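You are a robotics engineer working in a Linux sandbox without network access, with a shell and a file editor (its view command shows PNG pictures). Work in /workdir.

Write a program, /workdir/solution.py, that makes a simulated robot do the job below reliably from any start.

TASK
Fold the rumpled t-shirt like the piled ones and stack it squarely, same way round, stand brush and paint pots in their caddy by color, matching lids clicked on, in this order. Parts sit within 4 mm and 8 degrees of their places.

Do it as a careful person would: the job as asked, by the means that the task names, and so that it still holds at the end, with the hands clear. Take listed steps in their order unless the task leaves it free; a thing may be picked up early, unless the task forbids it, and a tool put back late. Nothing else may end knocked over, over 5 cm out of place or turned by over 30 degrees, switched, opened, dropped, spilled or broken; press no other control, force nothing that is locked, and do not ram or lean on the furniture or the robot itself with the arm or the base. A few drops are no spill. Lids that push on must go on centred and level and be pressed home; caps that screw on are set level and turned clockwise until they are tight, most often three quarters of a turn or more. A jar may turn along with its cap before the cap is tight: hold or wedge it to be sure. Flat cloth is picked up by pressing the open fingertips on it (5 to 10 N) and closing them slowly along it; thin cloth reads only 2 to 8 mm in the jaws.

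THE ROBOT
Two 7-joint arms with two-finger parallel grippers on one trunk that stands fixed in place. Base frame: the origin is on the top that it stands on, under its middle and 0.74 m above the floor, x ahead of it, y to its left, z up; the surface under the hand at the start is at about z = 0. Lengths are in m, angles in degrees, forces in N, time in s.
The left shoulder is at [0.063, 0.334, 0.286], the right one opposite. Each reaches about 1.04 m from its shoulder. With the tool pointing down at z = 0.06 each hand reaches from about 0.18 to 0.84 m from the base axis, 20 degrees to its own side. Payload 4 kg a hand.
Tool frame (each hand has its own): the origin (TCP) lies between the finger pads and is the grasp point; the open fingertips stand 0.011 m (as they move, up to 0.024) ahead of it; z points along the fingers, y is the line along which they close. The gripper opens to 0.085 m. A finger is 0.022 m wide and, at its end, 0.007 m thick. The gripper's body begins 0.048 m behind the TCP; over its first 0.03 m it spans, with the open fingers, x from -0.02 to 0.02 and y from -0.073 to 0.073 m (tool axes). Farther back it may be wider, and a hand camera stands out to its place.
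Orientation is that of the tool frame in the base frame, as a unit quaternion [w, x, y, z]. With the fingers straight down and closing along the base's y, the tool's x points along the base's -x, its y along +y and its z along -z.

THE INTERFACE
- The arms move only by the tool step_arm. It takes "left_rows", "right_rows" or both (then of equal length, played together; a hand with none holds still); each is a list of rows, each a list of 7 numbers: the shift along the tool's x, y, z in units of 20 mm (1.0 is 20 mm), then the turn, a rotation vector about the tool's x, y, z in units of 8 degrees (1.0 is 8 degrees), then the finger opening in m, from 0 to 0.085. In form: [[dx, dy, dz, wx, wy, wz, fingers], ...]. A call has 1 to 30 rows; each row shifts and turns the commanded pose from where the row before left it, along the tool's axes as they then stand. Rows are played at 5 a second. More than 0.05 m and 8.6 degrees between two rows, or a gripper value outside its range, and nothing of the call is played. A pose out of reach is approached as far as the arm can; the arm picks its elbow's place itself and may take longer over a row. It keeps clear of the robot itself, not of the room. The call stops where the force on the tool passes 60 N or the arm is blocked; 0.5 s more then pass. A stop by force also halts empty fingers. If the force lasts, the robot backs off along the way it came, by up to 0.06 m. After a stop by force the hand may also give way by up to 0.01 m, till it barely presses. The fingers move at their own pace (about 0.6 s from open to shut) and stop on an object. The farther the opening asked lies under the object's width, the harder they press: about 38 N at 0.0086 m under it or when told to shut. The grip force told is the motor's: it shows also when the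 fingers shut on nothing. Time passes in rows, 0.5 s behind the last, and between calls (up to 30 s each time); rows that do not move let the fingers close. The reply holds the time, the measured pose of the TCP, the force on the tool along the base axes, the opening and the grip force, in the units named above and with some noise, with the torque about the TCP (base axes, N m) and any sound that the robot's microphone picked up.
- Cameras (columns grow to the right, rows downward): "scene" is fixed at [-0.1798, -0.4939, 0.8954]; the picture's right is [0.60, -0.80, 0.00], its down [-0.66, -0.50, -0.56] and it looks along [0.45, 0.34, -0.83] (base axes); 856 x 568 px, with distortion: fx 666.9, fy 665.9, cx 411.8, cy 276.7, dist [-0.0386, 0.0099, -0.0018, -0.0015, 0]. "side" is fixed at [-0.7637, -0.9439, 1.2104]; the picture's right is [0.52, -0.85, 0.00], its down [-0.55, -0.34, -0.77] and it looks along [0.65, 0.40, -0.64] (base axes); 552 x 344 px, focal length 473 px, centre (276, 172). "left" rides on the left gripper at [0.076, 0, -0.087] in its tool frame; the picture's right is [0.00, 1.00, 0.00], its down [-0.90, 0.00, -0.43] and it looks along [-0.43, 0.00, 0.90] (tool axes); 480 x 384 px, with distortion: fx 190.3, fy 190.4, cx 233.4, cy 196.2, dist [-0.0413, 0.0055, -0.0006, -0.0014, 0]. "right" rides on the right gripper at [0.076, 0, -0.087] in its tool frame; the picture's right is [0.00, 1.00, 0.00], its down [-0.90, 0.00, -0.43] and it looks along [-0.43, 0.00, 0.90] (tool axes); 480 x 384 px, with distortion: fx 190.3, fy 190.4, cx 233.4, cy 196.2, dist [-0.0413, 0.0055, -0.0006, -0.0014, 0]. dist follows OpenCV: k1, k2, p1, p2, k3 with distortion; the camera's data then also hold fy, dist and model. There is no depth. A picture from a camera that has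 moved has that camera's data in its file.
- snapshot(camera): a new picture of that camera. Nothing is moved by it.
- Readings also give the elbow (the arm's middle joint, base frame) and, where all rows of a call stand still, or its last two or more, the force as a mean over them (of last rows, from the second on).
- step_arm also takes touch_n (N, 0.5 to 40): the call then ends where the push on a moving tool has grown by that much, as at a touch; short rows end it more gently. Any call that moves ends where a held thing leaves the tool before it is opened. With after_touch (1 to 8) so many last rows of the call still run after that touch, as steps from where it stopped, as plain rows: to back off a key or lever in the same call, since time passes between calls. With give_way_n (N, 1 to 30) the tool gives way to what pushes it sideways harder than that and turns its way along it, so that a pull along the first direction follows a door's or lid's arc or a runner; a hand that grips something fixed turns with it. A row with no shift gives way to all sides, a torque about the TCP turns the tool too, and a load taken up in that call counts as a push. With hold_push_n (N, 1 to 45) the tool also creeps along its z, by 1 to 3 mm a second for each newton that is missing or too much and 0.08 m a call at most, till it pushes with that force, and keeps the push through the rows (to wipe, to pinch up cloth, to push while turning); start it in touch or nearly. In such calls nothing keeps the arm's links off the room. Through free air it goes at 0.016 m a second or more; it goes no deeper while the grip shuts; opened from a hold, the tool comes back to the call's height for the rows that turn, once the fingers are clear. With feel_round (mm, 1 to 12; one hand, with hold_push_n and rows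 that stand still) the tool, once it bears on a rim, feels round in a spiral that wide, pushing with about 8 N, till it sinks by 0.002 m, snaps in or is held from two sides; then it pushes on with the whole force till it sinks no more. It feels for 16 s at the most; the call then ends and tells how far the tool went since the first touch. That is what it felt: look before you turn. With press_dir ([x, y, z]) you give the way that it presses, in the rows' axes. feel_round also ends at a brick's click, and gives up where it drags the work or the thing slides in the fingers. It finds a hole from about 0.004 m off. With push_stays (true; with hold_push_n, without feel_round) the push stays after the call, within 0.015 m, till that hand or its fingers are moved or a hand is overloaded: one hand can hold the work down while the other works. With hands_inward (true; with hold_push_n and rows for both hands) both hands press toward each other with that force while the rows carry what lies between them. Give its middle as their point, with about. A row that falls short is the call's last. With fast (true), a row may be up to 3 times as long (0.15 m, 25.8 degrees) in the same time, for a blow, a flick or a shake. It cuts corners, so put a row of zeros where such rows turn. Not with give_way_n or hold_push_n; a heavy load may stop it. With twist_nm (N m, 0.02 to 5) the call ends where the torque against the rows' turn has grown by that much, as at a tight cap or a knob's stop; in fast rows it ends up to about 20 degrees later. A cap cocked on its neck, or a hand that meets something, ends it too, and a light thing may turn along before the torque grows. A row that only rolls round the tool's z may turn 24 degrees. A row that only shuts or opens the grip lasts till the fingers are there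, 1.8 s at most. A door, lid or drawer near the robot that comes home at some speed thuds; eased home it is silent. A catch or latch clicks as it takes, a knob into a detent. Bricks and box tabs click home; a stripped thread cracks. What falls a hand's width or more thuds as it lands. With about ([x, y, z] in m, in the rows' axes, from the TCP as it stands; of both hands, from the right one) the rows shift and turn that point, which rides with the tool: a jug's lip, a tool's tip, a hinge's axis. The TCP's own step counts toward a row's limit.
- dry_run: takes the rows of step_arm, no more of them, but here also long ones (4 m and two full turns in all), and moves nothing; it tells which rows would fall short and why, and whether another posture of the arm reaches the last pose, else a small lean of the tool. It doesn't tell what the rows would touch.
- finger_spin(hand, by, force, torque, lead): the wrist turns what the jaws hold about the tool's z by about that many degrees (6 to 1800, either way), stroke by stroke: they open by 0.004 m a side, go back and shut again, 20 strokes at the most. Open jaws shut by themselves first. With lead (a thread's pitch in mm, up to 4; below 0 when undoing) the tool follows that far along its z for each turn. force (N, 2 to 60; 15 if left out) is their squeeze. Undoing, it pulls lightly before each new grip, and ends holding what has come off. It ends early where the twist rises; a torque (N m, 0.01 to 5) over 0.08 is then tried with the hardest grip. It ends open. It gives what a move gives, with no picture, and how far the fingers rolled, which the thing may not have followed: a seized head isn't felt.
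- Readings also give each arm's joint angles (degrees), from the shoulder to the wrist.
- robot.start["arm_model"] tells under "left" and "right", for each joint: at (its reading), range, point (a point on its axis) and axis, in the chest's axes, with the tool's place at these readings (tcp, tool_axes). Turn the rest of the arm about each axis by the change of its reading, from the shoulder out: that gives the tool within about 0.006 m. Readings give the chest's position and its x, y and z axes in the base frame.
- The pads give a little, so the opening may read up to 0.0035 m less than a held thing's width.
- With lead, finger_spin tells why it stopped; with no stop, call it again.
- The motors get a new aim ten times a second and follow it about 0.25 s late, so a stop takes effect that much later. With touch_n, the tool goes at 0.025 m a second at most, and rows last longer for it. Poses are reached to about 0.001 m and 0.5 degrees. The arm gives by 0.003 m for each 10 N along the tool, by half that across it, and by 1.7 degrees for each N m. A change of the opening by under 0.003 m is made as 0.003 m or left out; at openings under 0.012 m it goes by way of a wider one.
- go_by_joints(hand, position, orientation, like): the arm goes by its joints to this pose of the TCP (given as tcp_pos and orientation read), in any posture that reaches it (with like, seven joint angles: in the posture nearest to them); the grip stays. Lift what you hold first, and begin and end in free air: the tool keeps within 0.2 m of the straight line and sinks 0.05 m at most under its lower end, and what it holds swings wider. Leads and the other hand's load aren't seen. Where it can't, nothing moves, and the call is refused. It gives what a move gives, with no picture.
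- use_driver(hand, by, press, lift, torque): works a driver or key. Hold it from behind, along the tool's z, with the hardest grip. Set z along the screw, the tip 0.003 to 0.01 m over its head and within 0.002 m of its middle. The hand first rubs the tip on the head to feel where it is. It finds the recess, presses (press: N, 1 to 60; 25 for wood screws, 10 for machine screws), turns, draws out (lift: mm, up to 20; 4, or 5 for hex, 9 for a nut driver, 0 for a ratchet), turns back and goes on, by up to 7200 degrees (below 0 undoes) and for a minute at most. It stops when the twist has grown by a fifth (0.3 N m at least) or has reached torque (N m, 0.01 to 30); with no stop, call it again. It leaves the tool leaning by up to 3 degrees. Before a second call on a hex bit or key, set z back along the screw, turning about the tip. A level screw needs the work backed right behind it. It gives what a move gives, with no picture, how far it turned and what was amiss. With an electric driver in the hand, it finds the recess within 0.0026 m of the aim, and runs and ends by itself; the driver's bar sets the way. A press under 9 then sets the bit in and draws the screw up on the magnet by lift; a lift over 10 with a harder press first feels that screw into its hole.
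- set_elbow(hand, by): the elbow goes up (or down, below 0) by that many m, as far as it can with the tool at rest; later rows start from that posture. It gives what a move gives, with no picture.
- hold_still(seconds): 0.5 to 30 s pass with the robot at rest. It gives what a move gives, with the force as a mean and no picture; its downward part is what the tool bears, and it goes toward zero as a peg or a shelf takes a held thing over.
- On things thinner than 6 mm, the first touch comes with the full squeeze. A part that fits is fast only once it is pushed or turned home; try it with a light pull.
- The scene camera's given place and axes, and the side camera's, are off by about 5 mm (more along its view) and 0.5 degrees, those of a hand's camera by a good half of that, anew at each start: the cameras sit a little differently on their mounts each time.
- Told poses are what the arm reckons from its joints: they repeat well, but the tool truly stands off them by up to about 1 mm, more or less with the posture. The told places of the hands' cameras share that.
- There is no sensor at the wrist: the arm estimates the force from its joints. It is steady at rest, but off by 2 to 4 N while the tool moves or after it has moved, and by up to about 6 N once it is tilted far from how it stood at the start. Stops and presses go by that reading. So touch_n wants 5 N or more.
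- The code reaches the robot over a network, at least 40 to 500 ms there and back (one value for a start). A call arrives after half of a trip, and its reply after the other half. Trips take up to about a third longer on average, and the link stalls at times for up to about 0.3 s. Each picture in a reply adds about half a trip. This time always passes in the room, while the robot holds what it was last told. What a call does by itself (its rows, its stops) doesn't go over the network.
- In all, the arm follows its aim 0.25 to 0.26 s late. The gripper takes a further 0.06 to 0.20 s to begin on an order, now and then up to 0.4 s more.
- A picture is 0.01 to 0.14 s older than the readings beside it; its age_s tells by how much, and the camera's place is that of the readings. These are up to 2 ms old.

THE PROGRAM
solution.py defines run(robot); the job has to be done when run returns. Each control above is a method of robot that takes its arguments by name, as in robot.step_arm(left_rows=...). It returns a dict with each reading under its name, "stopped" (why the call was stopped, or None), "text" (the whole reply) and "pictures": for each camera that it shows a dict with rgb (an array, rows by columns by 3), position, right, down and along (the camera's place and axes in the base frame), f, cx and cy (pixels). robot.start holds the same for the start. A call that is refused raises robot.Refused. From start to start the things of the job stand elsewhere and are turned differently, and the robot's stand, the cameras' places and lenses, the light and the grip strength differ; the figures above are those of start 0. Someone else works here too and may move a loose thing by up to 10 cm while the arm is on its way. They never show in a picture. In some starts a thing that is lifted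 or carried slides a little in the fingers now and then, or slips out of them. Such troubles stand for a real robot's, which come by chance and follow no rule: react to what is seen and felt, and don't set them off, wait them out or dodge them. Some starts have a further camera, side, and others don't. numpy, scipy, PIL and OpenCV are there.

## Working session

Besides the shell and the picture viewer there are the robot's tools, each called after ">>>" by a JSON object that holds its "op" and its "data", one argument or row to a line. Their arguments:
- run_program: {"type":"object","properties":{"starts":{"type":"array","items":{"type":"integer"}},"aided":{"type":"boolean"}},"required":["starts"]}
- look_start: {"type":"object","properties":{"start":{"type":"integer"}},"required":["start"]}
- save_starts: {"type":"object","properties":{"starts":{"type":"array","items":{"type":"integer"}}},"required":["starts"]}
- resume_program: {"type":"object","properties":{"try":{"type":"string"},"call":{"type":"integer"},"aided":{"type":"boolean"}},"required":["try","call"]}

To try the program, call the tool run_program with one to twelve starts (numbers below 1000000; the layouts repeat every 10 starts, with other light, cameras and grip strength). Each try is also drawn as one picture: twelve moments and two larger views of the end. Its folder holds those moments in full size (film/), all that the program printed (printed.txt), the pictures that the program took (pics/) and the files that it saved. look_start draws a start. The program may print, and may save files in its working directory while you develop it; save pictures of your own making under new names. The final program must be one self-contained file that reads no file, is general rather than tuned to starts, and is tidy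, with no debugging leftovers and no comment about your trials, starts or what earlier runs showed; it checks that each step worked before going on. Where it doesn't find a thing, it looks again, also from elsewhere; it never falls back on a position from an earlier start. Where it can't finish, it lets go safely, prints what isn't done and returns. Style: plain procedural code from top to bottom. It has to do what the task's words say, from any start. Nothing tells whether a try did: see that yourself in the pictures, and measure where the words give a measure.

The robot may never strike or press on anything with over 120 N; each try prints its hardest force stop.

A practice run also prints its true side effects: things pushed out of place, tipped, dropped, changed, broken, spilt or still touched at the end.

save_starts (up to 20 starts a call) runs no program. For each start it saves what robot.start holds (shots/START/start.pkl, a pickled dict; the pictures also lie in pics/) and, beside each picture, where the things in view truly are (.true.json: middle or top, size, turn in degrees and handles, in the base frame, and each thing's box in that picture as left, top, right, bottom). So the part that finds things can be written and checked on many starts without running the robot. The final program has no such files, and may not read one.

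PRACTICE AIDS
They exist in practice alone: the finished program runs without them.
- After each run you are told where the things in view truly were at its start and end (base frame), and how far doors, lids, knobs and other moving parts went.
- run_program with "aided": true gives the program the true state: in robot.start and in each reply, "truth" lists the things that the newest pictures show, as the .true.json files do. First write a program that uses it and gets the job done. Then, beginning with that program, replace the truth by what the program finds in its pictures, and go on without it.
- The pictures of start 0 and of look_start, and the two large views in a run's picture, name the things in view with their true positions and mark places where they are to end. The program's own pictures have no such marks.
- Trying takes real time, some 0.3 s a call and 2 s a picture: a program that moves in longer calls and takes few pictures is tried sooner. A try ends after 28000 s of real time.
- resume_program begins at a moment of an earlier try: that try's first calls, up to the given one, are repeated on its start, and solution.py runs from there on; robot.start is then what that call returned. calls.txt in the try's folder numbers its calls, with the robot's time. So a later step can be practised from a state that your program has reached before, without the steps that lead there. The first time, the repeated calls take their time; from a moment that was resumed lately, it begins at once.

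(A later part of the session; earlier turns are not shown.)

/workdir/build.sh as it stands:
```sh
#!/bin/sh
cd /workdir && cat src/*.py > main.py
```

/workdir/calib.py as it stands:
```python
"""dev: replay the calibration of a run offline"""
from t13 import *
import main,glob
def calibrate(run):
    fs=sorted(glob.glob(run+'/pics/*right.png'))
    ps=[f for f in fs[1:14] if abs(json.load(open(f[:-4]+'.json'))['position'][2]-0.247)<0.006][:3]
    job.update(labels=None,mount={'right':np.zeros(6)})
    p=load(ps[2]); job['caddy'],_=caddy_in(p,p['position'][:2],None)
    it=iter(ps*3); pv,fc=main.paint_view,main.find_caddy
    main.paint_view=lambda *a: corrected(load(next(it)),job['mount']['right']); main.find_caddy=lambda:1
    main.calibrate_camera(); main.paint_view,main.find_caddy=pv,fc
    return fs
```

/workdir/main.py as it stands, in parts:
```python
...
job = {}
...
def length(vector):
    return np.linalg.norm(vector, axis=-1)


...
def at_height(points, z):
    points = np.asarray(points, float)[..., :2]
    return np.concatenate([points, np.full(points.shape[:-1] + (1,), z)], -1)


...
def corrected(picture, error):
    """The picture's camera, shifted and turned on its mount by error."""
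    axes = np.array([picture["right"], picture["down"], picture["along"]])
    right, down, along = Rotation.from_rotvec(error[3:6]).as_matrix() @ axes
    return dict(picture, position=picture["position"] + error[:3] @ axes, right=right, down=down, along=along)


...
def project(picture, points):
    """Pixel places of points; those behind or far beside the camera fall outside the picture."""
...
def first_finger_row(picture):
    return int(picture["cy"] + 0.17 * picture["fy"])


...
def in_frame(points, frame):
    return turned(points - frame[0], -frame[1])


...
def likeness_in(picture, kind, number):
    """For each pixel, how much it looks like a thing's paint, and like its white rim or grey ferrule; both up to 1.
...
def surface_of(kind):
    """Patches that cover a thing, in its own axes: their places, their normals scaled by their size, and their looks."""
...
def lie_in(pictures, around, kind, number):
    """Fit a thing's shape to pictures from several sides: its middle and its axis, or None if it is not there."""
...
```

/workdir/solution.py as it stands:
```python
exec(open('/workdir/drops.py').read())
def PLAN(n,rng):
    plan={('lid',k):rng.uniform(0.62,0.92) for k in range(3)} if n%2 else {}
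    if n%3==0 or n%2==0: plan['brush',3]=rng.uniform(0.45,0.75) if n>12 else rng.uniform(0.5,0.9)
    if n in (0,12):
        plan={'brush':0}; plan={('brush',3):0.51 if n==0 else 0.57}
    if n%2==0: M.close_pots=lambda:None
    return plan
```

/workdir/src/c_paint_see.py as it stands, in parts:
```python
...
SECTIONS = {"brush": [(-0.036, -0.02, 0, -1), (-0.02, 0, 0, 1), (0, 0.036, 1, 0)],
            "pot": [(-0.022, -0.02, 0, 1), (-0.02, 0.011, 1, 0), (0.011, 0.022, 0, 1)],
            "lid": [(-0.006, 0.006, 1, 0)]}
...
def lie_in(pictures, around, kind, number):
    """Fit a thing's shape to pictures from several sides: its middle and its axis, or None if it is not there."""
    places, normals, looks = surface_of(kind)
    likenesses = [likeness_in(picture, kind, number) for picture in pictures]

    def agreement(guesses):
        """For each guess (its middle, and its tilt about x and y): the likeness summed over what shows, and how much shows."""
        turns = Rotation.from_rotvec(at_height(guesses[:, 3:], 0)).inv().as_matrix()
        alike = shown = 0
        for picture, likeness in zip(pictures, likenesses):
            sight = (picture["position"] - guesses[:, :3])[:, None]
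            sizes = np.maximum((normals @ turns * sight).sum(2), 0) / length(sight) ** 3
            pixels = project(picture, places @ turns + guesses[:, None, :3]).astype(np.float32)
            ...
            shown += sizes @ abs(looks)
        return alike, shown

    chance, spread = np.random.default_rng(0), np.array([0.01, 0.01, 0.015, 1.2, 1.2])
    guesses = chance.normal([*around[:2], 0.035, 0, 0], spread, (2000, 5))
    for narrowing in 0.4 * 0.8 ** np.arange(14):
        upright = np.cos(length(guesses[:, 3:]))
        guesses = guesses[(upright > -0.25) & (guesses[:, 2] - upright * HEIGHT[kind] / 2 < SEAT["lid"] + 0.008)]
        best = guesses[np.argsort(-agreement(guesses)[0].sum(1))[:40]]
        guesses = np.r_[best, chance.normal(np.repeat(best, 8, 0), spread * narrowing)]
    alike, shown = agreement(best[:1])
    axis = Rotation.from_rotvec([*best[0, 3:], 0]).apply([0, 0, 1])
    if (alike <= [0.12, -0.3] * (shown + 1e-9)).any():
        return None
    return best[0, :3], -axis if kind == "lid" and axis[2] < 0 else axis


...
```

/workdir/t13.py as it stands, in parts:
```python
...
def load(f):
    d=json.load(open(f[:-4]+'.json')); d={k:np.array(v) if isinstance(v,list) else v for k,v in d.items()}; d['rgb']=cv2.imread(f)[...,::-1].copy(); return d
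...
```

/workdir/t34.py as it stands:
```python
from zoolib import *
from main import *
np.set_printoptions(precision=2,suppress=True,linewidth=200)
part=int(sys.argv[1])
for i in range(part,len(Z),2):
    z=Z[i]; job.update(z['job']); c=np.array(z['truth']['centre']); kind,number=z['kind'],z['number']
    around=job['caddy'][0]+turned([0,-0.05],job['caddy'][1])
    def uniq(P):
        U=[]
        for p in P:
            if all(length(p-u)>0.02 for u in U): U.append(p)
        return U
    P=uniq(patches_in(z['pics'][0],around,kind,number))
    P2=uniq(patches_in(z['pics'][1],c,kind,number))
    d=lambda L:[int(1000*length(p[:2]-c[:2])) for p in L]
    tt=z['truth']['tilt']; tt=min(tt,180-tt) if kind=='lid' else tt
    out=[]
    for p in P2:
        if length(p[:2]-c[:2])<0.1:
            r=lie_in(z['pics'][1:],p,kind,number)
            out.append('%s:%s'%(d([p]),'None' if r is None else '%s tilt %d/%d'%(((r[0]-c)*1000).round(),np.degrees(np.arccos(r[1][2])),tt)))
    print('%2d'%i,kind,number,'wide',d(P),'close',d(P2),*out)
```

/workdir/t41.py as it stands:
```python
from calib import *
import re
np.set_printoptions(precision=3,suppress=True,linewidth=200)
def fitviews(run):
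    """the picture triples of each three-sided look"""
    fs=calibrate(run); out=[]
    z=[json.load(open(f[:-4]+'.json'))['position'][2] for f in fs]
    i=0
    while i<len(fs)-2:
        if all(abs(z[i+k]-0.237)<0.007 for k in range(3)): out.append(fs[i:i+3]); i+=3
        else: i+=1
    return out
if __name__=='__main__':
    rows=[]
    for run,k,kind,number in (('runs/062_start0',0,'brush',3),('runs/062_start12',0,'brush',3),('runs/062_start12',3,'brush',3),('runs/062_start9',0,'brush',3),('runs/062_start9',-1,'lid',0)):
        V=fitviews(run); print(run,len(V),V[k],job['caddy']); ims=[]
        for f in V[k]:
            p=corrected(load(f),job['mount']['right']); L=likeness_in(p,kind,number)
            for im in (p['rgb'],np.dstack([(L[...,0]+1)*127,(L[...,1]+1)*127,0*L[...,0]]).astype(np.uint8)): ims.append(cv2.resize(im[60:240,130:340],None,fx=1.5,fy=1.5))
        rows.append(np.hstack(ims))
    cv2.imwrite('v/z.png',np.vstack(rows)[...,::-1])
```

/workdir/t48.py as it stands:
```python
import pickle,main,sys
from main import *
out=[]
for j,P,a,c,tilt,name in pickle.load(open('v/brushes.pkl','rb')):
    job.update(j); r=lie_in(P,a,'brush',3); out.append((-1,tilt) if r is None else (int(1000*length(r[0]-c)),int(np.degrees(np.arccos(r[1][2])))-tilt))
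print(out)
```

>>> {"op": "run_program", "data": {
  "starts": [3,9,0,16,20,22],
  "aided": true
}}

```text
start 3: the program ran to its end; ended at 120 s after 86 calls; force stops 0; side effects: none; picture: runs/065_start3/film.png
truly, at the start (base frame, m): purple t-shirt middle [0.14, -0.169, 0.032], its own corners (two of the hem, then the upper outer ends) [[0.094, -0.251, 0.004], [0.162, -0.201, 0.001], [0.242, -0.167, 0.003], [0.052, -0.134, 0.009]], the middle of its top edge [0.165, -0.082, 0.01], 22% lying open; orange paint pot middle [0.364, -0.506, 0.028], turned -45.0 degrees; black paint pot middle [0.415, -0.556, 0.028], turned -45.0 degrees; green paint pot middle [0.313, -0.455, 0.028], turned -45.0 degrees; stencil brush middle [0.272, -0.598, 0.042], turned -45.0 degrees; orange pot lid middle [0.37, -0.607, 0.012], turned -45.0 degrees; black pot lid middle [0.262, -0.5, 0.012], turned -45.0 degrees; green pot lid middle [0.316, -0.554, 0.012], turned -45.0 degrees; paint caddy middle [0.428, -0.442, 0.018], turned -45.0 degrees; paint board middle [0.357, -0.513, 0.003], turned -45.0 degrees
truly, at the end (base frame, m): purple t-shirt middle [0.14, -0.169, 0.032], its own corners (two of the hem, then the upper outer ends) [[0.094, -0.251, 0.004], [0.162, -0.201, 0.001], [0.242, -0.167, 0.003], [0.052, -0.134, 0.009]], the middle of its top edge [0.165, -0.082, 0.01], 22% lying open; orange paint pot middle [0.364, -0.506, 0.028], turned -45.0 degrees; black paint pot middle [0.415, -0.556, 0.028], turned -45.0 degrees; green paint pot middle [0.313, -0.455, 0.028], turned -45.0 degrees; stencil brush middle [0.45, -0.688, 0.009], turned -95.0 degrees; orange pot lid middle [0.37, -0.607, 0.012], turned -45.0 degrees;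 black pot lid middle [0.262, -0.5, 0.012], turned -45.0 degrees; green pot lid middle [0.316, -0.554, 0.012], turned -45.0 degrees; orange napkin middle [0.737, -0.219, 0.014], its own corners [[0.801, -0.228, 0.001], [0.782, -0.136, 0.004], [0.633, -0.237, 0.001], [0.773, -0.329, 0.001]], 34% lying open
Stopped: a brush is not to be seen. Not done: stand the brush and the pots in the caddy; click the lids on.

start 9: the program ran to its end; ended at 497 s after 327 calls; force stops 0; side effects: none; picture: runs/065_start9/film.png
truly, at the start (base frame, m): purple t-shirt middle [0.069, -0.169, 0.032], its own corners (two of the hem, then the upper outer ends) [[0.023, -0.251, 0.004], [0.091, -0.201, 0.001], [0.172, -0.167, 0.003], [-0.018, -0.134, 0.009]], the middle of its top edge [0.094, -0.082, 0.01], 22% lying open; orange paint pot middle [0.293, -0.506, 0.028], turned -45.0 degrees; black paint pot middle [0.344, -0.556, 0.028], turned -45.0 degrees; green paint pot middle [0.243, -0.455, 0.028], turned -45.0 degrees; stencil brush middle [0.202, -0.598, 0.042], turned -45.0 degrees; orange pot lid middle [0.299, -0.607, 0.012], turned -45.0 degrees; black pot lid middle [0.192, -0.5, 0.012], turned -45.0 degrees; green pot lid middle [0.245, -0.554, 0.012], turned -45.0 degrees; orange napkin middle [0.666, -0.219, 0.014], its own corners [[0.731, -0.228, 0.001], [0.711, -0.136, 0.004], [0.562, -0.237, 0.001], [0.702, -0.329, 0.001]], 34% lying open; paint board middle [0.286, -0.513, 0.003], turned -45.0 degrees
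truly, at the end (base frame, m): purple t-shirt middle [0.069, -0.169, 0.032], its own corners (two of the hem, then the upper outer ends) [[0.023, -0.251, 0.004], [0.091, -0.201, 0.001], [0.172, -0.167, 0.003], [-0.018, -0.134, 0.009]], the middle of its top edge [0.094, -0.082, 0.01], 22% lying open; orange paint pot middle [0.308, -0.384, 0.034], turned -46.0 degrees; black paint pot middle [0.348, -0.425, 0.034], turned -60.0 degrees; green paint pot middle [0.388, -0.464, 0.034], turned -53.0 degrees; stencil brush middle [0.423, -0.499, 0.046], turned -21.0 degrees; orange pot lid middle [0.308, -0.384, 0.055], turned -28.0 degrees; black pot lid middle [0.348, -0.425, 0.055], turned 41.0 degrees; green pot lid middle [0.388, -0.464, 0.055], turned 132.0 degrees; paint caddy middle [0.358, -0.442, 0.018], turned -45.0 degrees; paint board middle [0.287, -0.513, 0.003], turned -45.0 degrees

start 0: the program ran to its end; ended at 180 s after 115 calls; force stops 0; side effects: none; picture: runs/065_start0/film.png
truly, at the start (base frame, m): purple t-shirt middle [0.14, -0.099, 0.032], its own corners (two of the hem, then the upper outer ends) [[0.094, -0.18, 0.004], [0.162, -0.13, 0.001], [0.242, -0.096, 0.003], [0.052, -0.063, 0.009]], the middle of its top edge [0.165, -0.012, 0.01], 22% lying open; orange paint pot middle [0.364, -0.435, 0.028], turned -45.0 degrees; black paint pot middle [0.415, -0.486, 0.028], turned -45.0 degrees; green paint pot middle [0.313, -0.384, 0.028], turned -45.0 degrees; stencil brush middle [0.272, -0.527, 0.042], turned -45.0 degrees; orange pot lid middle [0.37, -0.537, 0.012], turned -45.0 degrees; black pot lid middle [0.262, -0.429, 0.012], turned -45.0 degrees; green pot lid middle [0.316, -0.483, 0.012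], turned -45.0 degrees; paint caddy middle [0.428, -0.371, 0.018], turned -45.0 degrees; paint board middle [0.357, -0.442, 0.003], turned -45.0 degrees; orange napkin middle [0.737, -0.148, 0.014], its own corners [[0.801, -0.157, 0.001], [0.782, -0.065, 0.004], [0.633, -0.167, 0.001], [0.773, -0.258, 0.001]], 34% lying open
truly, at the end (base frame, m): purple t-shirt middle [0.14, -0.099, 0.032], its own corners (two of the hem, then the upper outer ends) [[0.094, -0.18, 0.004], [0.162, -0.13, 0.001], [0.242, -0.096, 0.003], [0.052, -0.063, 0.009]], the middle of its top edge [0.165, -0.012, 0.01], 22% lying open; orange paint pot middle [0.379, -0.314, 0.034], turned -45.0 degrees; black paint pot middle [0.417, -0.353, 0.034], turned -47.0 degrees; green paint pot middle [0.457, -0.393, 0.034], turned -45.0 degrees; stencil brush middle [0.492, -0.428, 0.046], turned -68.0 degrees; orange pot lid middle [0.37, -0.537, 0.012], turned -45.0 degrees; black pot lid middle [0.262, -0.429, 0.012], turned -45.0 degrees; green pot lid middle [0.316, -0.483, 0.012], turned -45.0 degrees; paint caddy middle [0.428, -0.371, 0.018], turned -45.0 degrees; paint board middle [0.357, -0.442, 0.003], turned -45.0 degrees

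start 16: the program ran to its end; ended at 236 s after 159 calls; force stops 0; side effects: none; picture: runs/065_start16/film.png
truly, at the start (base frame, m): purple t-shirt middle [0.175, -0.134, 0.032], its own corners (two of the hem, then the upper outer ends) [[0.129, -0.216, 0.004], [0.197, -0.165, 0.001], [0.278, -0.132, 0.003], [0.088, -0.099, 0.009]], the middle of its top edge [0.2, -0.047, 0.01], 22% lying open; orange paint pot middle [0.4, -0.47, 0.028], turned -45.0 degrees; black paint pot middle [0.45, -0.521, 0.028], turned -45.0 degrees; green paint pot middle [0.349, -0.419, 0.028], turned -45.0 degrees; stencil brush middle [0.308, -0.562, 0.042], turned -45.0 degrees; orange pot lid middle [0.405, -0.572, 0.012], turned -45.0 degrees; black pot lid middle [0.298, -0.465, 0.012], turned -45.0 degrees; green pot lid middle [0.351, -0.518, 0.012], turned -45.0 degrees; paint board middle [0.392, -0.477, 0.003], turned -45.0 degrees; paint caddy middle [0.463, -0.407, 0.018], turned -45.0 degrees
truly, at the end (base frame, m): purple t-shirt middle [0.175, -0.134, 0.032], its own corners (two of the hem, then the upper outer ends) [[0.129, -0.216, 0.004], [0.197, -0.165, 0.001], [0.278, -0.132, 0.003], [0.088, -0.099, 0.009]], the middle of its top edge [0.2, -0.047, 0.01], 22% lying open; orange paint pot middle [0.413, -0.349, 0.034], turned -45.0 degrees; black paint pot middle [0.453, -0.388, 0.034], turned -45.0 degrees; green paint pot middle [0.492, -0.428, 0.034], turned -45.0 degrees; stencil brush middle [0.528, -0.463, 0.046], turned 17.0 degrees; orange pot lid middle [0.405, -0.572, 0.012], turned -45.0 degrees; black pot lid middle [0.298, -0.465, 0.012], turned -45.0 degrees; green pot lid middle [0.351, -0.518, 0.012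], turned -45.0 degrees; paint caddy middle [0.463, -0.407, 0.018], turned -45.0 degrees; paint board middle [0.392, -0.477, 0.003], turned -45.0 degrees

start 20: the program ran to its end; ended at 247 s after 169 calls; force stops 0; side effects: none; picture: runs/065_start20/film.png
truly, at the start (base frame, m): purple t-shirt middle [0.14, -0.099, 0.032], its own corners (two of the hem, then the upper outer ends) [[0.094, -0.18, 0.004], [0.162, -0.13, 0.001], [0.242, -0.096, 0.003], [0.052, -0.063, 0.009]], the middle of its top edge [0.165, -0.012, 0.01], 22% lying open; orange paint pot middle [0.364, -0.435, 0.028], turned -45.0 degrees; black paint pot middle [0.415, -0.486, 0.028], turned -45.0 degrees; green paint pot middle [0.313, -0.384, 0.028], turned -45.0 degrees; stencil brush middle [0.272, -0.527, 0.042], turned -45.0 degrees; orange pot lid middle [0.37, -0.537, 0.012], turned -45.0 degrees; black pot lid middle [0.262, -0.429, 0.012], turned -45.0 degrees; green pot lid middle [0.316, -0.483, 0.012], turned -45.0 degrees; paint board middle [0.357, -0.442, 0.003], turned -45.0 degrees; paint caddy middle [0.428, -0.371, 0.018], turned -45.0 degrees
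truly, at the end (base frame, m): purple t-shirt middle [0.14, -0.099, 0.032], its own corners (two of the hem, then the upper outer ends) [[0.094, -0.18, 0.004], [0.162, -0.13, 0.001], [0.242, -0.096, 0.003], [0.052, -0.063, 0.009]], the middle of its top edge [0.165, -0.012, 0.01], 22% lying open; orange paint pot middle [0.378, -0.313, 0.034], turned -45.0 degrees; black paint pot middle [0.418, -0.354, 0.034], turned -45.0 degrees; green paint pot middle [0.456, -0.392, 0.034], turned -45.0 degrees; stencil brush middle [0.492, -0.427, 0.046], turned 106.0 degrees; orange pot lid middle [0.37, -0.537, 0.012], turned -45.0 degrees; black pot lid middle [0.262, -0.429, 0.012], turned -45.0 degrees; green pot lid middle [0.311, -0.485, 0.012], turned -43.0 degrees; paint caddy middle [0.428, -0.371, 0.018], turned -45.0 degrees; paint board middle [0.357, -0.442, 0.003], turned -45.0 degrees

start 22: the program ran to its end; ended at 542 s after 359 calls; force stops 0; side effects: none; picture: runs/065_start22/film.png
truly, at the start (base frame, m): purple t-shirt middle [0.069, -0.169, 0.032], its own corners (two of the hem, then the upper outer ends) [[0.023, -0.251, 0.004], [0.091, -0.201, 0.001], [0.172, -0.167, 0.003], [-0.018, -0.134, 0.009]], the middle of its top edge [0.094, -0.082, 0.01], 22% lying open; orange paint pot middle [0.293, -0.506, 0.028], turned -45.0 degrees; black paint pot middle [0.344, -0.556, 0.028], turned -45.0 degrees; green paint pot middle [0.243, -0.455, 0.028], turned -45.0 degrees; stencil brush middle [0.202, -0.598, 0.042], turned -45.0 degrees; orange pot lid middle [0.299, -0.607, 0.012], turned -45.0 degrees; black pot lid middle [0.192, -0.5, 0.012], turned -45.0 degrees; green pot lid middle [0.245, -0.554,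 0.012], turned -45.0 degrees; paint board middle [0.286, -0.513, 0.003], turned -45.0 degrees; paint caddy middle [0.357, -0.442, 0.018], turned -45.0 degrees
truly, at the end (base frame, m): purple t-shirt middle [0.069, -0.169, 0.032], its own corners (two of the hem, then the upper outer ends) [[0.023, -0.251, 0.004], [0.091, -0.201, 0.001], [0.172, -0.167, 0.003], [-0.018, -0.134, 0.009]], the middle of its top edge [0.094, -0.082, 0.01], 22% lying open; orange paint pot middle [0.31, -0.385, 0.034], turned -45.0 degrees; black paint pot middle [0.35, -0.424, 0.034], turned -44.0 degrees; green paint pot middle [0.389, -0.463, 0.034], turned -45.0 degrees; stencil brush middle [0.424, -0.498, 0.046], turned 43.0 degrees; orange pot lid middle [0.299, -0.607, 0.012], turned -45.0 degrees; black pot lid middle [0.192, -0.5, 0.012], turned -45.0 degrees; green pot lid middle [0.245, -0.554, 0.012], turned -45.0 degrees; paint caddy middle [0.359, -0.443, 0.018], turned -45.0 degrees; paint board middle [0.286, -0.513, 0.003], turned -45.0 degrees; orange napkin middle [0.666, -0.219, 0.014], its own corners [[0.731, -0.228, 0.001], [0.711, -0.136, 0.004], [0.562, -0.237, 0.001], [0.702, -0.329, 0.001]], 34% lying open; folded purple t-shirt middle [-0.094, 0.21, 0.03], turned -65.0 degrees
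```

```bash
cd /workdir; for s in 3 22; do echo == $s; grep -E '^(DROPPED|TRUTH brush|SEE_FROM|GRIP )' runs/065_start$s/log.txt | cut -c1-160 | head -40; done;  grep -cE '^TURN_OVER' runs/065_start9/log.txt
cat > t49.py <<'E'
from t41 import *
fs=calibrate('runs/065_start3'); c=np.array([0.45,-0.688,0.009]); ims=[]
print(in_frame(c[:2],job['caddy']))
for f in fs[-16:]:
    p=corrected(load(f),job['mount']['right']); px=project(p,c); im=p['rgb'].copy(); cv2.circle(im,tuple(int(v) for v in px),16,(0,0,255),1); ims.append(im[:300])
    print(f[-13:],p['position'].round(2),px.round(),first_finger_row(p))
cv2.imwrite('v/z.png',np.vstack([np.hstack(ims[i:i+4]) for i in range(0,16,4)])[...,::-1])
E
python3 t49.py
```

```text
== 3
TRUTH brush 3 ('caddy', array([ 0.002, -0.221]), 'at', [0.272, -0.598, 0.042], 'tilt', 0)
GRIP 0.0180 [ 0.2731 -0.5971  0.0803] -> True
DROPPED brush 3 0.73
SEE_FROM_THREE_SIDES brush 3 [ 0.4478 -0.5198  0.078 ] -> ([ 0.4344 -0.5345  0.045 ], [ 0.7975  0.5503 -0.2474])
TRUTH brush 3 ('caddy', array([ 0.07 , -0.041]), 'at', [0.447, -0.52, 0.042], 'tilt', 0)
GRIP 0.0180 [ 0.4385 -0.5317  0.0572 34.6048  0.     -0.      0.018 ] -> False
== 22
TRUTH brush 3 ('caddy', array([ 0.001, -0.22 ]), 'at', [0.202, -0.598, 0.042], 'tilt', 0)
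GRIP 0.0180 [ 0.2024 -0.5982  0.0803] -> True
DROPPED brush 3 0.56
SEE_FROM_THREE_SIDES brush 3 [ 0.3252 -0.4675  0.078 ] -> ([ 0.3376 -0.4913  0.0131], [-0.4791  0.8767 -0.0431])
TRUTH brush 3 ('caddy', array([ 0.019, -0.049]), 'at', [0.336, -0.49, 0.015], 'tilt', 91)
SEE_FROM_THREE_SIDES brush 3 [ 0.3258 -0.4675  0.078 ] -> ([ 0.3376 -0.4909  0.0139], [-0.4719  0.8813 -0.0253])
TRUTH brush 3 ('caddy', array([ 0.019, -0.049]), 'at', [0.336, -0.49, 0.015], 'tilt', 90)
SEE_FROM_THREE_SIDES brush 3 [ 0.3265 -0.4669  0.078 ] -> ([ 0.3386 -0.4907  0.0134], [-0.4991  0.8645 -0.0601])
TRUTH brush 3 ('caddy', array([ 0.019, -0.048]), 'at', [0.337, -0.489, 0.014], 'tilt', 91)
GRIP 0.0400 [ 0.2937 -0.506   0.0557] -> True
GRIP 0.0400 [ 0.3462 -0.5557  0.0557] -> True
GRIP 0.0400 [ 0.2442 -0.4563  0.0566] -> True
SEE_FROM_THREE_SIDES brush 3 [ 0.3254 -0.4666  0.078 ] -> ([ 0.3385 -0.4907  0.0139], [-0.4865  0.8711 -0.0675])
TRUTH brush 3 ('caddy', array([ 0.016, -0.048]), 'at', [0.337, -0.489, 0.014], 'tilt', 91)
SEE_FROM_THREE_SIDES brush 3 [ 0.3264 -0.4676  0.078 ] -> ([ 0.3385 -0.4907  0.0133], [-0.4985  0.8665 -0.0254])
TRUTH brush 3 ('caddy', array([ 0.016, -0.048]), 'at', [0.337, -0.489, 0.014], 'tilt', 91)
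SEE_FROM_THREE_SIDES brush 3 [ 0.3265 -0.4669  0.078 ] -> ([ 0.3385 -0.4907  0.0142], [-0.4886  0.87   -0.0663])
TRUTH brush 3 ('caddy', array([ 0.016, -0.048]), 'at', [0.337, -0.489, 0.014], 'tilt', 91)
GRIP 0.0180 [  0.3496  -0.5187   0.0284 119.3222  -0.       0.       0.018 ] -> True
SEE_FROM_THREE_SIDES brush 3 [ 0.4152 -0.1798  0.072 ] -> ([ 0.4098 -0.1723  0.0065], [ 0.4823 -0.8625 -0.153 ])
TRUTH brush 3 ('caddy', array([-0.154,  0.227]), 'at', [0.41, -0.173, 0.009], 'tilt', 91)
GRIP 0.0180 [  0.4098  -0.1723   0.0277 299.2127  -0.      -0.       0.018 ] -> True
SEE_FROM_THREE_SIDES brush 3 [ 0.3952 -0.1472  0.072 ] -> ([ 0.3959 -0.1504  0.0311], [-0.0626  0.1175  0.9911])
TRUTH brush 3 ('caddy', array([-0.184,  0.234]), 'at', [0.394, -0.147, 0.036], 'tilt', 0)
GRIP 0.0180 [ 0.3952 -0.1472  0.0743] -> True
SEE_FROM_THREE_SIDES brush 3 [ 0.4315 -0.3471  0.078 ] -> ([ 0.4312 -0.3736  0.0064], [ 0.3415  0.9311 -0.1284])
TRUTH brush 3 ('caddy', array([-0.001,  0.1  ]), 'at', [0.43, -0.371, 0.009], 'tilt', 91)
GRIP 0.0180 [ 0.4312 -0.3736  0.0275 69.8581 -0.      0.      0.018 ] -> True
SEE_FROM_THREE_SIDES brush 3 [ 0.3997 -0.1518  0.072 ] -> ([ 0.394  -0.1443  0.0078], [ 0.486  -0.8596 -0.1575])
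TRUTH brush 3 ('caddy', array([-0.185,  0.235]), 'at', [0.394, -0.145, 0.009], 'tilt', 91)
GRIP 0.0180 [  0.394   -0.1443   0.0277 299.484   -0.      -0.       0.018 ] -> True
SEE_FROM_THREE_SIDES brush 3 [ 0.3963 -0.147   0.072 ] -> ([ 0.3974 -0.1491  0.0327], [-0.0361  0.127   0.9912])
TRUTH brush 3 ('caddy', array([-0.184,  0.235]), 'at', [0.395, -0.147, 0.036], 'tilt', 0)
GRIP 0.0180 [ 0.3963 -0.147   0.0743] -> True
2
[ 0.191 -0.158]
054_right.png [ 0.34 -0.49  0.24] [242. 260.] 228
070_right.png [ 0.38 -0.41  0.26] [201. 276.] 228
072_right.png [ 0.47 -0.44  0.24] [154. 253.] 228
074_right.png [ 0.47 -0.44  0.22] [148. 260.] 228
076_right.png [ 0.42 -0.5   0.22] [194. 244.] 228
079_right.png [ 0.33 -0.47  0.34] [238. 233.] 228
081_right.png [ 0.41 -0.39  0.34] [192. 247.] 228
083_right.png [ 0.38 -0.36  0.34] [197. 260.] 228
086_right.png [ 0.25 -0.55  0.34] [318. 210.] 228
088_right.png [ 0.23 -0.41  0.34] [265. 268.] 228
090_right.png [ 0.42 -0.24  0.34] [168. 287.] 228
093_right.png [ 0.15 -0.57  0.34] [404. 158.] 228
095_right.png [ 0.41 -0.06  0.34] [154. 325.] 228
098_right.png [ 0.29 -0.15  0.34] [201. 320.] 228
100_right.png [0.26 0.09 0.34] [186. 361.] 228
103_right.png [ 0.54 -0.    0.34] [107. 324.] 228
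```

View /workdir/v/z.png

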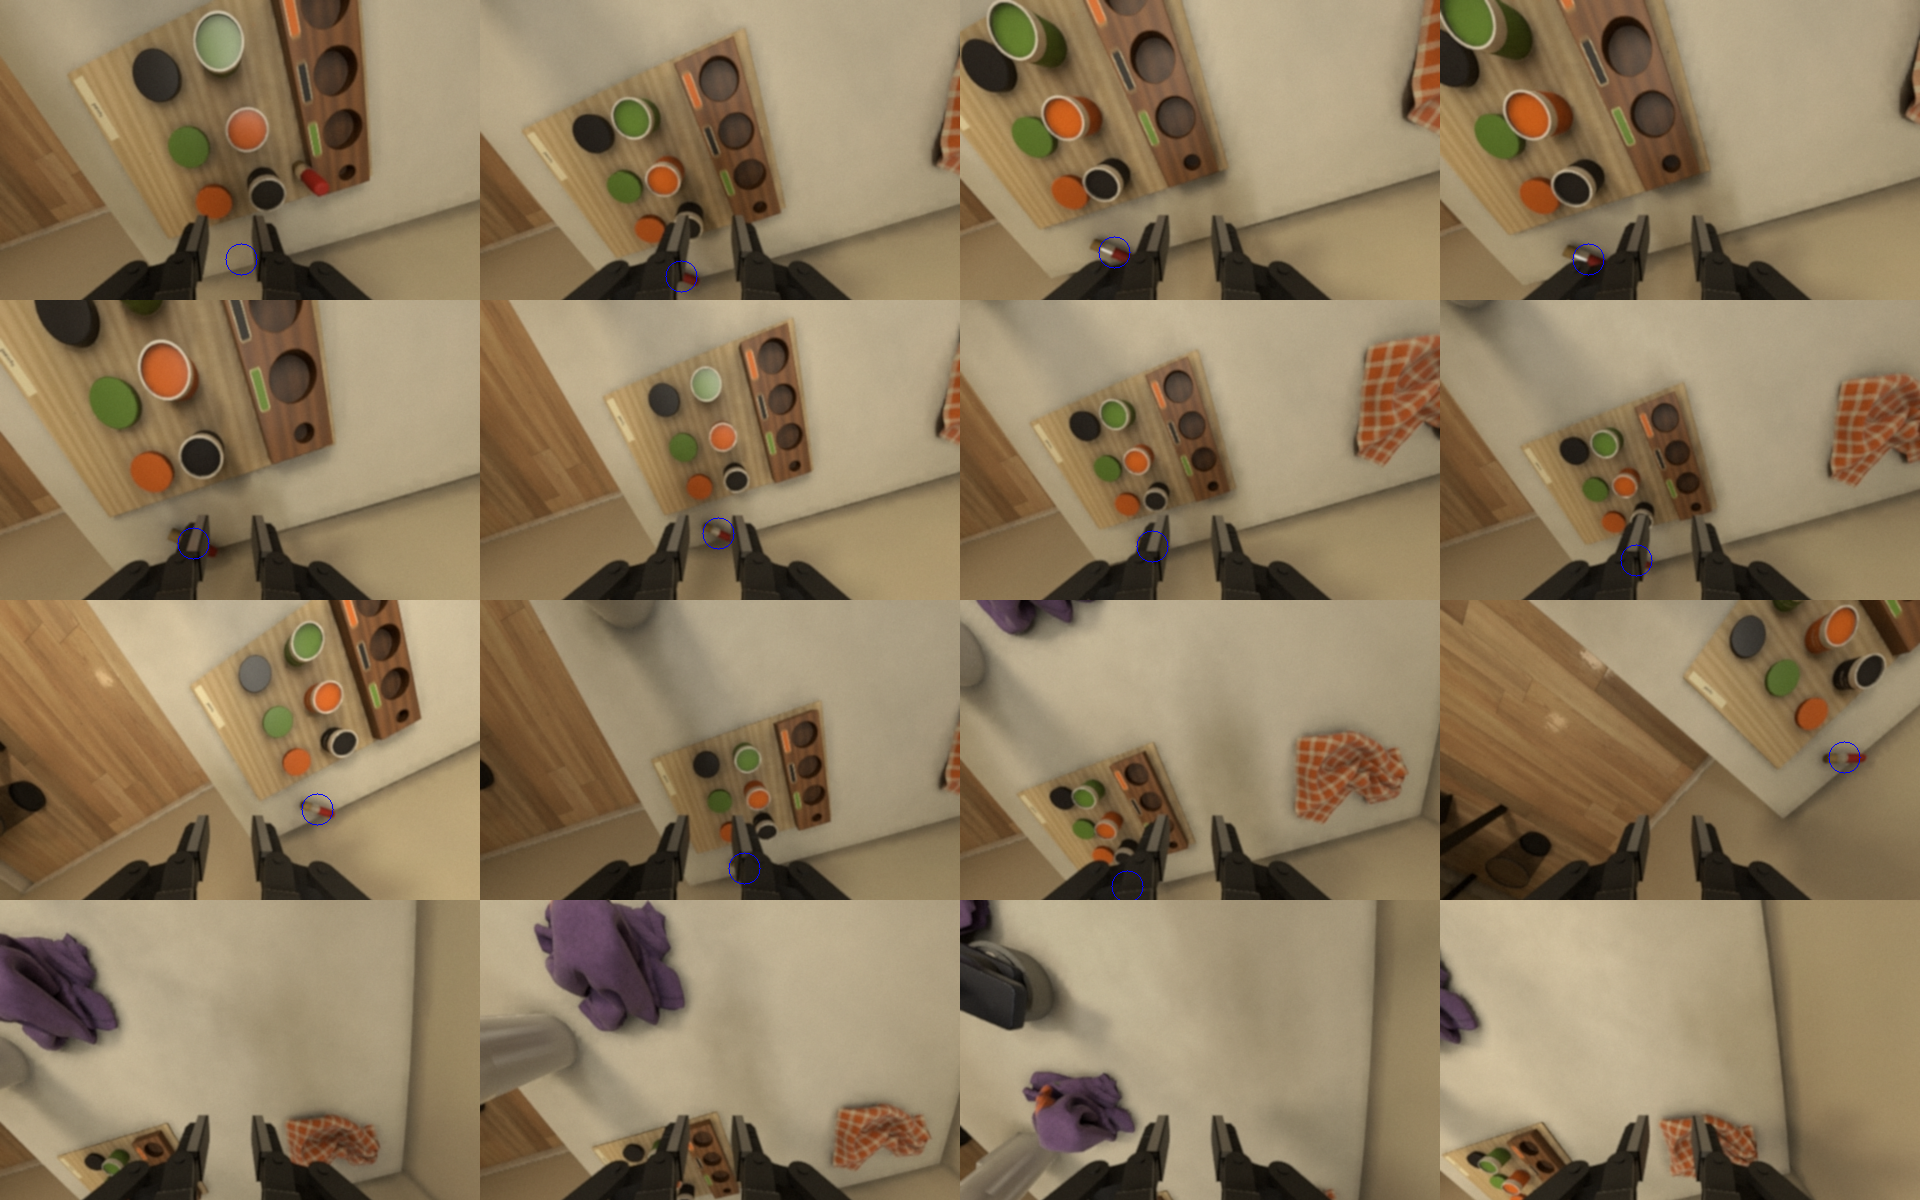

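```bash
cd /workdir; cat > t50.py <<'E'
from t41 import *
import main,copy,pickle
V=fitviews('runs/065_start3'); P=[corrected(load(f),job['mount']['right']) for f in V[0]]
C=pickle.load(open('v/brushes.pkl','rb'))
C=[c for c in C if c[5]!='065']+[(copy.deepcopy(job),P,np.array([0.4478,-0.5198,0.078]),np.array([0.447,-0.52,0.042]),0,'065')]
pickle.dump(C,open('v/brushes.pkl','wb'))
ims=[]
for p in P:
    L=likeness_in(p,'brush',3)
    for im in (p['rgb'],np.dstack([(L[...,0]+1)*127,(L[...,1]+1)*127,0*L[...,0]]).astype(np.uint8)): ims.append(cv2.resize(im[100:250,130:340],None,fx=1.5,fy=1.5))
cv2.imwrite('v/z.png',np.hstack(ims)[...,::-1])
places,normals,looks=surface_of('brush')
def ag(P,g):
    g=np.array([g]); turns=Rotation.from_rotvec(at_height(g[:,3:],0)).inv().as_matrix(); A=S=0
    for p in P:
        L=likeness_in(p,'brush',3); sight=(p['position']-g[:,:3])[:,None]
        sizes=np.maximum((normals@turns*sight).sum(2),0)/length(sight)**3
        px=project(p,places@turns+g[:,None,:3]).astype(np.float32)
        A+=(sizes[...,None]*looks*cv2.remap(L,px,None,cv2.INTER_LINEAR)).sum(1); S+=sizes@abs(looks)
    return A[0],(A/S)[0]
for j,P,a,c,tilt,name in C:
    job.update(j); r=lie_in(P,a,'brush',3)
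    if name=='zoo': continue
    up=ag(P,[a[0],a[1],a[2]-0.036,0,0])
    if r is not None:
        rv=np.cross([0,0,1],r[1]); rv=rv/length(rv)*np.arccos(r[1][2]); print(name,tilt,'upright',*up,'found',*ag(P,[*r[0],*rv[:2]]),round(r[0][2],3),int(np.degrees(np.arccos(r[1][2]))))
    else: print(name,tilt,'upright',*up)
E
python3 t50.py
```

```text
062_start0:0 91 upright [-8.15  -4.132] [-0.111 -0.104] found [49.149 42.699] [0.653 0.572] 0.013 94
062_start9:0 0 upright [ 6.829 11.482] [0.077 0.228] found [10.255 11.36 ] [0.121 0.246] 0.064 3
063_start0:0 91 upright [-12.585  -2.392] [-0.167 -0.061] found [38.6   42.177] [0.472 0.586] 0.013 91
063_start12:0 91 upright [-11.829  -4.748] [-0.164 -0.129] found [34.242 36.218] [0.429 0.51 ] 0.014 91
063_start12:4 91 upright [-11.173  -4.614] [-0.155 -0.126] found [33.231 35.231] [0.413 0.492] 0.014 91
063_start12:5 91 upright [-11.746  -4.439] [-0.163 -0.121] found [33.738 35.457] [0.419 0.496] 0.015 91
063_start16:0 91 upright [-12.85   -6.723] [-0.178 -0.184] found [46.527 35.614] [0.587 0.496] 0.013 94
063_start18:0 91 upright [-12.572  -2.84 ] [-0.171 -0.075] found [48.209 20.922] [0.604 0.283] 0.015 98
063_start18:1 91 upright [-11.961  -3.917] [-0.162 -0.103] found [48.83  22.269] [0.605 0.288] 0.018 104
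063_start9:0 0 upright [45.331 11.693] [0.492 0.232] found [48.58  11.835] [0.551 0.255] 0.065 2
063_start3:0 0 upright [29.549  1.815] [0.402 0.048]
064_start0:0 91 upright [-10.449  -4.172] [-0.138 -0.107] found [33.217 33.738] [0.411 0.43 ] 0.017 104
064_start0:1 91 upright [-13.497  -8.089] [-0.188 -0.22 ] found [51.062 30.131] [0.681 0.353] 0.008 98
064_start0:2 0 upright [28.439  8.812] [0.401 0.244] found [30.346  9.55 ] [0.432 0.264] 0.034 1
064_start0:3 91 upright [-6.681 -3.948] [-0.094 -0.109] found [49.843 29.591] [0.655 0.406] 0.007 95
064_start0:4 91 upright [-12.863  -3.135] [-0.181 -0.086] found [50.829 17.535] [0.664 0.258] 0.005 92
064_start12:0 91 upright [-12.246  -4.026] [-0.169 -0.109] found [45.044 36.272] [0.566 0.501] 0.014 94
064_start12:1 91 upright [-2.385 -2.289] [-0.035 -0.067] found [47.741 28.342] [0.673 0.367] 0.008 104
064_start12:2 0 upright [22.294  7.404] [0.328 0.217] found [28.811  3.184] [0.491 0.125] 0.032 6
064_start16:0 91 upright [-13.151  -4.882] [-0.182 -0.133] found [42.671 31.858] [0.533 0.453] 0.013 89
064_start16:3 91 upright [-14.357  -6.801] [-0.198 -0.185] found [38.6   33.964] [0.486 0.482] 0.013 91
064_start18:0 91 upright [-12.154  -2.616] [-0.166 -0.069] found [45.057 36.526] [0.564 0.514] 0.013 92
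064_start18:1 91 upright [-3.033 -2.767] [-0.044 -0.079] found [49.286 27.14 ] [0.687 0.352] 0.007 104
064_start18:2 0 upright [25.779  7.927] [0.372 0.225] found [31.695  4.34 ] [0.518 0.16 ] 0.033 6
064_start3:0 91 upright [-6.076 -3.025] [-0.083 -0.081] found [46.733 38.185] [0.615 0.477] 0.013 99
064_start3:1 91 upright [-15.189  -7.051] [-0.219 -0.203] found [42.107 33.455] [0.579 0.399] 0.008 100
064_start3:2 0 upright [19.985  6.839] [0.289 0.196] found [26.6    3.267] [0.447 0.126] 0.031 6
064_start3:3 91 upright [-8.228 -4.225] [-0.119 -0.121] found [43.343 30.   ] [0.614 0.387] 0.006 104
064_start3:4 0 upright [20.29   7.292] [0.295 0.211] found [26.712  3.09 ] [0.454 0.122] 0.032 7
064_start9:0 0 upright [43.651 11.328] [0.473 0.227] found [46.717 11.766] [0.527 0.253] 0.065 2
065 0 upright [30.491  0.757] [0.416 0.02 ] found [12.604 25.007] [0.125 0.239] 0.046 104
```

View /workdir/v/z.png

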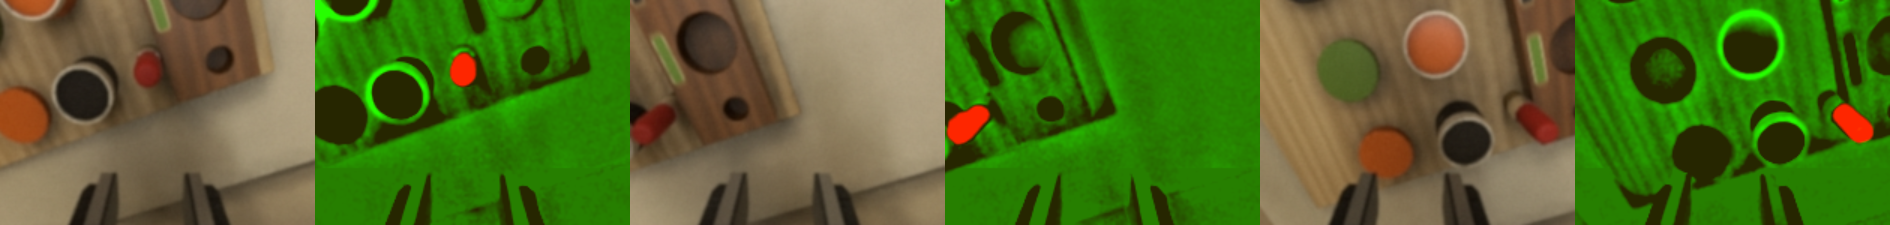

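```bash
cd /workdir; python3 - <<'E'
p='src/c_paint_see.py'; s=open(p).read()
s=s.replace('''        best = guesses[np.argsort(-agreement(guesses)[0].sum(1))[:40]]
''','''        painted, pale = agreement(guesses)[0].T
        best = guesses[np.argsort(-painted - np.minimum(pale, painted))[:40]]
''')
s=s.replace("(alike <= [0.12, -0.3] * (shown + 1e-9))",'(alike <= [0.12 if kind == "lid" else 0.25, -0.3] * (shown + 1e-9))')
open(p,'w').write(s)
E
./build.sh; (python3 t34.py 0 > v/a.txt &  python3 t34.py 1 > v/b.txt; wait); python3 t48.py; sort -n v/a.txt v/b.txt | sed 's/wide.*close \[[^]]*\]//'
```

```text
[(2, 7), (-1, 0), (3, 10), (1, 3), (35, 2), (2, 4), (2, 4), (4, 12), (2, 2), (0, 2), (1, 7), (33, -13), (1, 7), (3, 1), (3, 4), (34, -5), (1, 5), (1, 12), (5, 6), (2, -2), (2, 0), (2, 1), (2, 10), (3, 6), (3, 8), (2, 9), (6, 7), (3, 12), (5, 7), (1, 2), (1, 6), (2, 0), (3, 5), (2, 7)]
 0 pot 0  [2]:[ 1. -2. -0.] tilt 2/0
 1 pot 1  [49]:None [25]:[ 1. -2.  1.] tilt 2/0
 2 pot 2  [69]:None [2]:[ 0. -2. -0.] tilt 93/90
 3 brush 3  [15]:[-0. -2. -1.] tilt 104/98
 4 lid 0  [13]:[-0. -0. -0.] tilt 50/51
 5 lid 1  [0]:[ 2. -1. -3.] tilt 30/25
 6 pot 2  [13]:[-3.  1.  2.] tilt 62/49
 7 pot 1  [5]:[0. 0. 1.] tilt 95/90
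 8 pot 0  [17]:[-1.  1.  2.] tilt 52/51 [13]:[-1.  0.  2.] tilt 53/51
 9 lid 0  [5]:[ 0. -1.  2.] tilt 11/0
10 lid 1  [0]:[ 4.  0. -5.] tilt 45/52
11 pot 2  [2]:[-0. -1. -0.] tilt 93/90 [85]:None
12 pot 1  [2]:[-0.  0.  0.] tilt 95/90
13 pot 0  [82]:None [4]:[ 1. -2. -1.] tilt 92/90
14 lid 0  [4]:[1. 0. 2.] tilt 15/0
15 lid 1  [5]:[ 2.  0. -2.] tilt 50/48
16 lid 2  [4]:[ 0. -0.  1.] tilt 13/0
17 pot 0  [14]:[ 1. -0.  1.] tilt 50/50
18 pot 1  [8]:[ 2.  1. -1.] tilt 2/0 [42]:None
19 pot 2  [15]:[ 1. -1.  1.] tilt 49/50
20 brush 3  [18]:[ 0. -1. -2.] tilt 43/44
21 lid 0  [5]:[-1.  0.  2.] tilt 42/39
22 lid 1  [8]:[ 1. -1. -5.] tilt 30/0
23 lid 2  [2]:[ 1.  0. -1.] tilt 51/51
24 pot 2  [6]:[-0. -1. -0.] tilt 2/0
25 pot 1  [8]:[-0. -0. -1.] tilt 96/90 [88]:None
26 pot 0  [2]:[-1. -1.  0.] tilt 2/0
27 lid 0  [4]:[ 0. -2.  2.] tilt 17/0
28 lid 1  [17]:[ 5.  2. -6.] tilt 88/77
29 lid 2  [7]:[ 0. -1.  0.] tilt 48/48
30 pot 0  [4]:[-2. -0.  0.] tilt 93/90
31 pot 1  [15]:[-1.  1. -0.] tilt 56/56
32 pot 2  [12]:[-1. -1.  1.] tilt 18/20
33 brush 3  [10]:[-0. -2. -2.] tilt 5/0
34 lid 0  [8]:[-1.  1. -0.] tilt 41/40
35 lid 1  [5]:[-0. -1. -2.] tilt 29/0
36 lid 2  [4]:[-0.  1. -1.] tilt 55/55
```

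```bash
cd /workdir; python3 - <<'E'
p='src/c_paint_see.py'; s=open(p).read()
s=s.replace('''        guesses = np.r_[best, chance.normal(np.repeat(best, 8, 0), spread * narrowing)]
    alike, shown = agreement(best[:1])
    axis = Rotation.from_rotvec([*best[0, 3:], 0]).apply([0, 0, 1])
''','''        axes = Rotation.from_rotvec(at_height(best[:, 3:], 0)).apply([0, 0, 1])
        end_for_end = np.c_[best[:, :3] + 2 * paint_middle * axes, best[:, 3:] * (1 - np.pi / length(best[:, 3:]))[:, None]]
        guesses = np.r_[best, end_for_end, chance.normal(np.repeat(best, 8, 0), spread * narrowing)]
    alike, shown = agreement(best[:1])
''')
s=s.replace('''    return best[0, :3], -axis if kind == "lid" and axis[2] < 0 else axis''','''    return best[0, :3], -axes[0] if kind == "lid" and axes[0, 2] < 0 else axes[0]''')
s=s.replace('''    likenesses = [likeness_in(picture, kind, number) for picture in pictures]
''','''    paint_middle = next((start + end) / 2 for start, end, paint, _ in SECTIONS[kind] if paint)
    likenesses = [likeness_in(picture, kind, number) for picture in pictures]
''')
open(p,'w').write(s)
E
./build.sh; (python3 t34.py 0 > v/a.txt &  python3 t34.py 1 > v/b.txt; wait); python3 t48.py; sort -n v/a.txt v/b.txt | sed 's/wide.*close \[[^]]*\]//' | tr '\n' ';'; awk 'length>130' main.py | wc -l; awk '{ if (length>m) m=length } END {print m}' main.py; wc -l main.py
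```

```text
[(2, 3), (-1, 0), (3, 9), (1, 2), (2, 1), (2, 4), (2, 3), (3, 12), (4, 12), (0, 2), (3, 7), (4, 13), (1, 6), (3, 1), (3, 5), (5, -1), (1, 5), (1, 11), (5, 6), (3, -3), (2, 0), (2, 0), (2, 12), (4, 7), (3, 8), (2, 9), (6, 7), (3, 12), (5, 7), (1, 2), (2, 6), (2, 0), (3, 5), (3, 7)]
 0 pot 0  [2]:[ 1. -2.  0.] tilt 2/0; 1 pot 1  [49]:None [25]:[ 1. -2.  1.] tilt 2/0; 2 pot 2  [69]:None [2]:[ 0. -2.  0.] tilt 94/90; 3 brush 3  [15]:[-0. -2. -0.] tilt 104/98; 4 lid 0  [13]:[-0. -0. -0.] tilt 50/51; 5 lid 1  [0]:[ 2. -1. -3.] tilt 30/25; 6 pot 2  [13]:[-3.  1.  2.] tilt 62/49; 7 pot 1  [5]:[1. 0. 0.] tilt 96/90; 8 pot 0  [17]:[-1.  1.  2.] tilt 52/51 [13]:[-1.  0.  2.] tilt 53/51; 9 lid 0  [5]:[ 0. -1.  2.] tilt 11/0;10 lid 1  [0]:[ 4.  0. -5.] tilt 45/52;11 pot 2  [2]:[ 0. -1. -0.] tilt 93/90 [85]:None;12 pot 1  [2]:[-1.  0. -0.] tilt 94/90;13 pot 0  [82]:None [4]:[ 1. -2. -1.] tilt 91/90;14 lid 0  [4]:[1. 0. 2.] tilt 15/0;15 lid 1  [5]:[ 2. -0. -4.] tilt 51/48;16 lid 2  [4]:[ 0. -0.  1.] tilt 13/0;17 pot 0  [14]:[ 1. -0.  1.] tilt 50/50;18 pot 1  [8]:[ 2.  1. -1.] tilt 2/0 [42]:None;19 pot 2  [15]:[ 1. -1.  1.] tilt 49/50;20 brush 3  [18]:[ 1. -1. -2.] tilt 43/44;21 lid 0  [5]:[-1.  0.  2.] tilt 42/39;22 lid 1  [8]:[ 1. -1. -5.] tilt 30/0;23 lid 2  [2]:[ 1.  0. -1.] tilt 51/51;24 pot 2  [6]:[ 0. -1. -1.] tilt 3/0;25 pot 1  [8]:[-0. -0. -0.] tilt 96/90 [88]:None;26 pot 0  [2]:[-1. -1. -1.] tilt 1/0;27 lid 0  [4]:[ 0. -2.  2.] tilt 17/0;28 lid 1  [17]:[ 4.  1. -6.] tilt 88/77;29 lid 2  [7]:[ 0. -1.  0.] tilt 48/48;30 pot 0  [4]:[-1. -0.  0.] tilt 93/90;31 pot 1  [15]:[-1.  1. -0.] tilt 56/56;32 pot 2  [12]:[-1. -1. -0.] tilt 17/20;33 brush 3  [10]:[-0. -2. -2.] tilt 5/0;34 lid 0  [8]:[-1.  1. -0.] tilt 41/40;35 lid 1  [5]:[-0. -1. -2.] tilt 29/0;36 lid 2  [4]:[-0.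  1. -1.] tilt 55/55;0
129
1594 main.py
```

```bash
cd /workdir; ./build.sh; cp main.py solution.py; cp main.py main_066.py; cp -r src src_old10; grep -nE "open\(|pickle|truth|start ?[0-9]|trial" solution.py; python3 -c "import solution"
```

```text
(no output)
```

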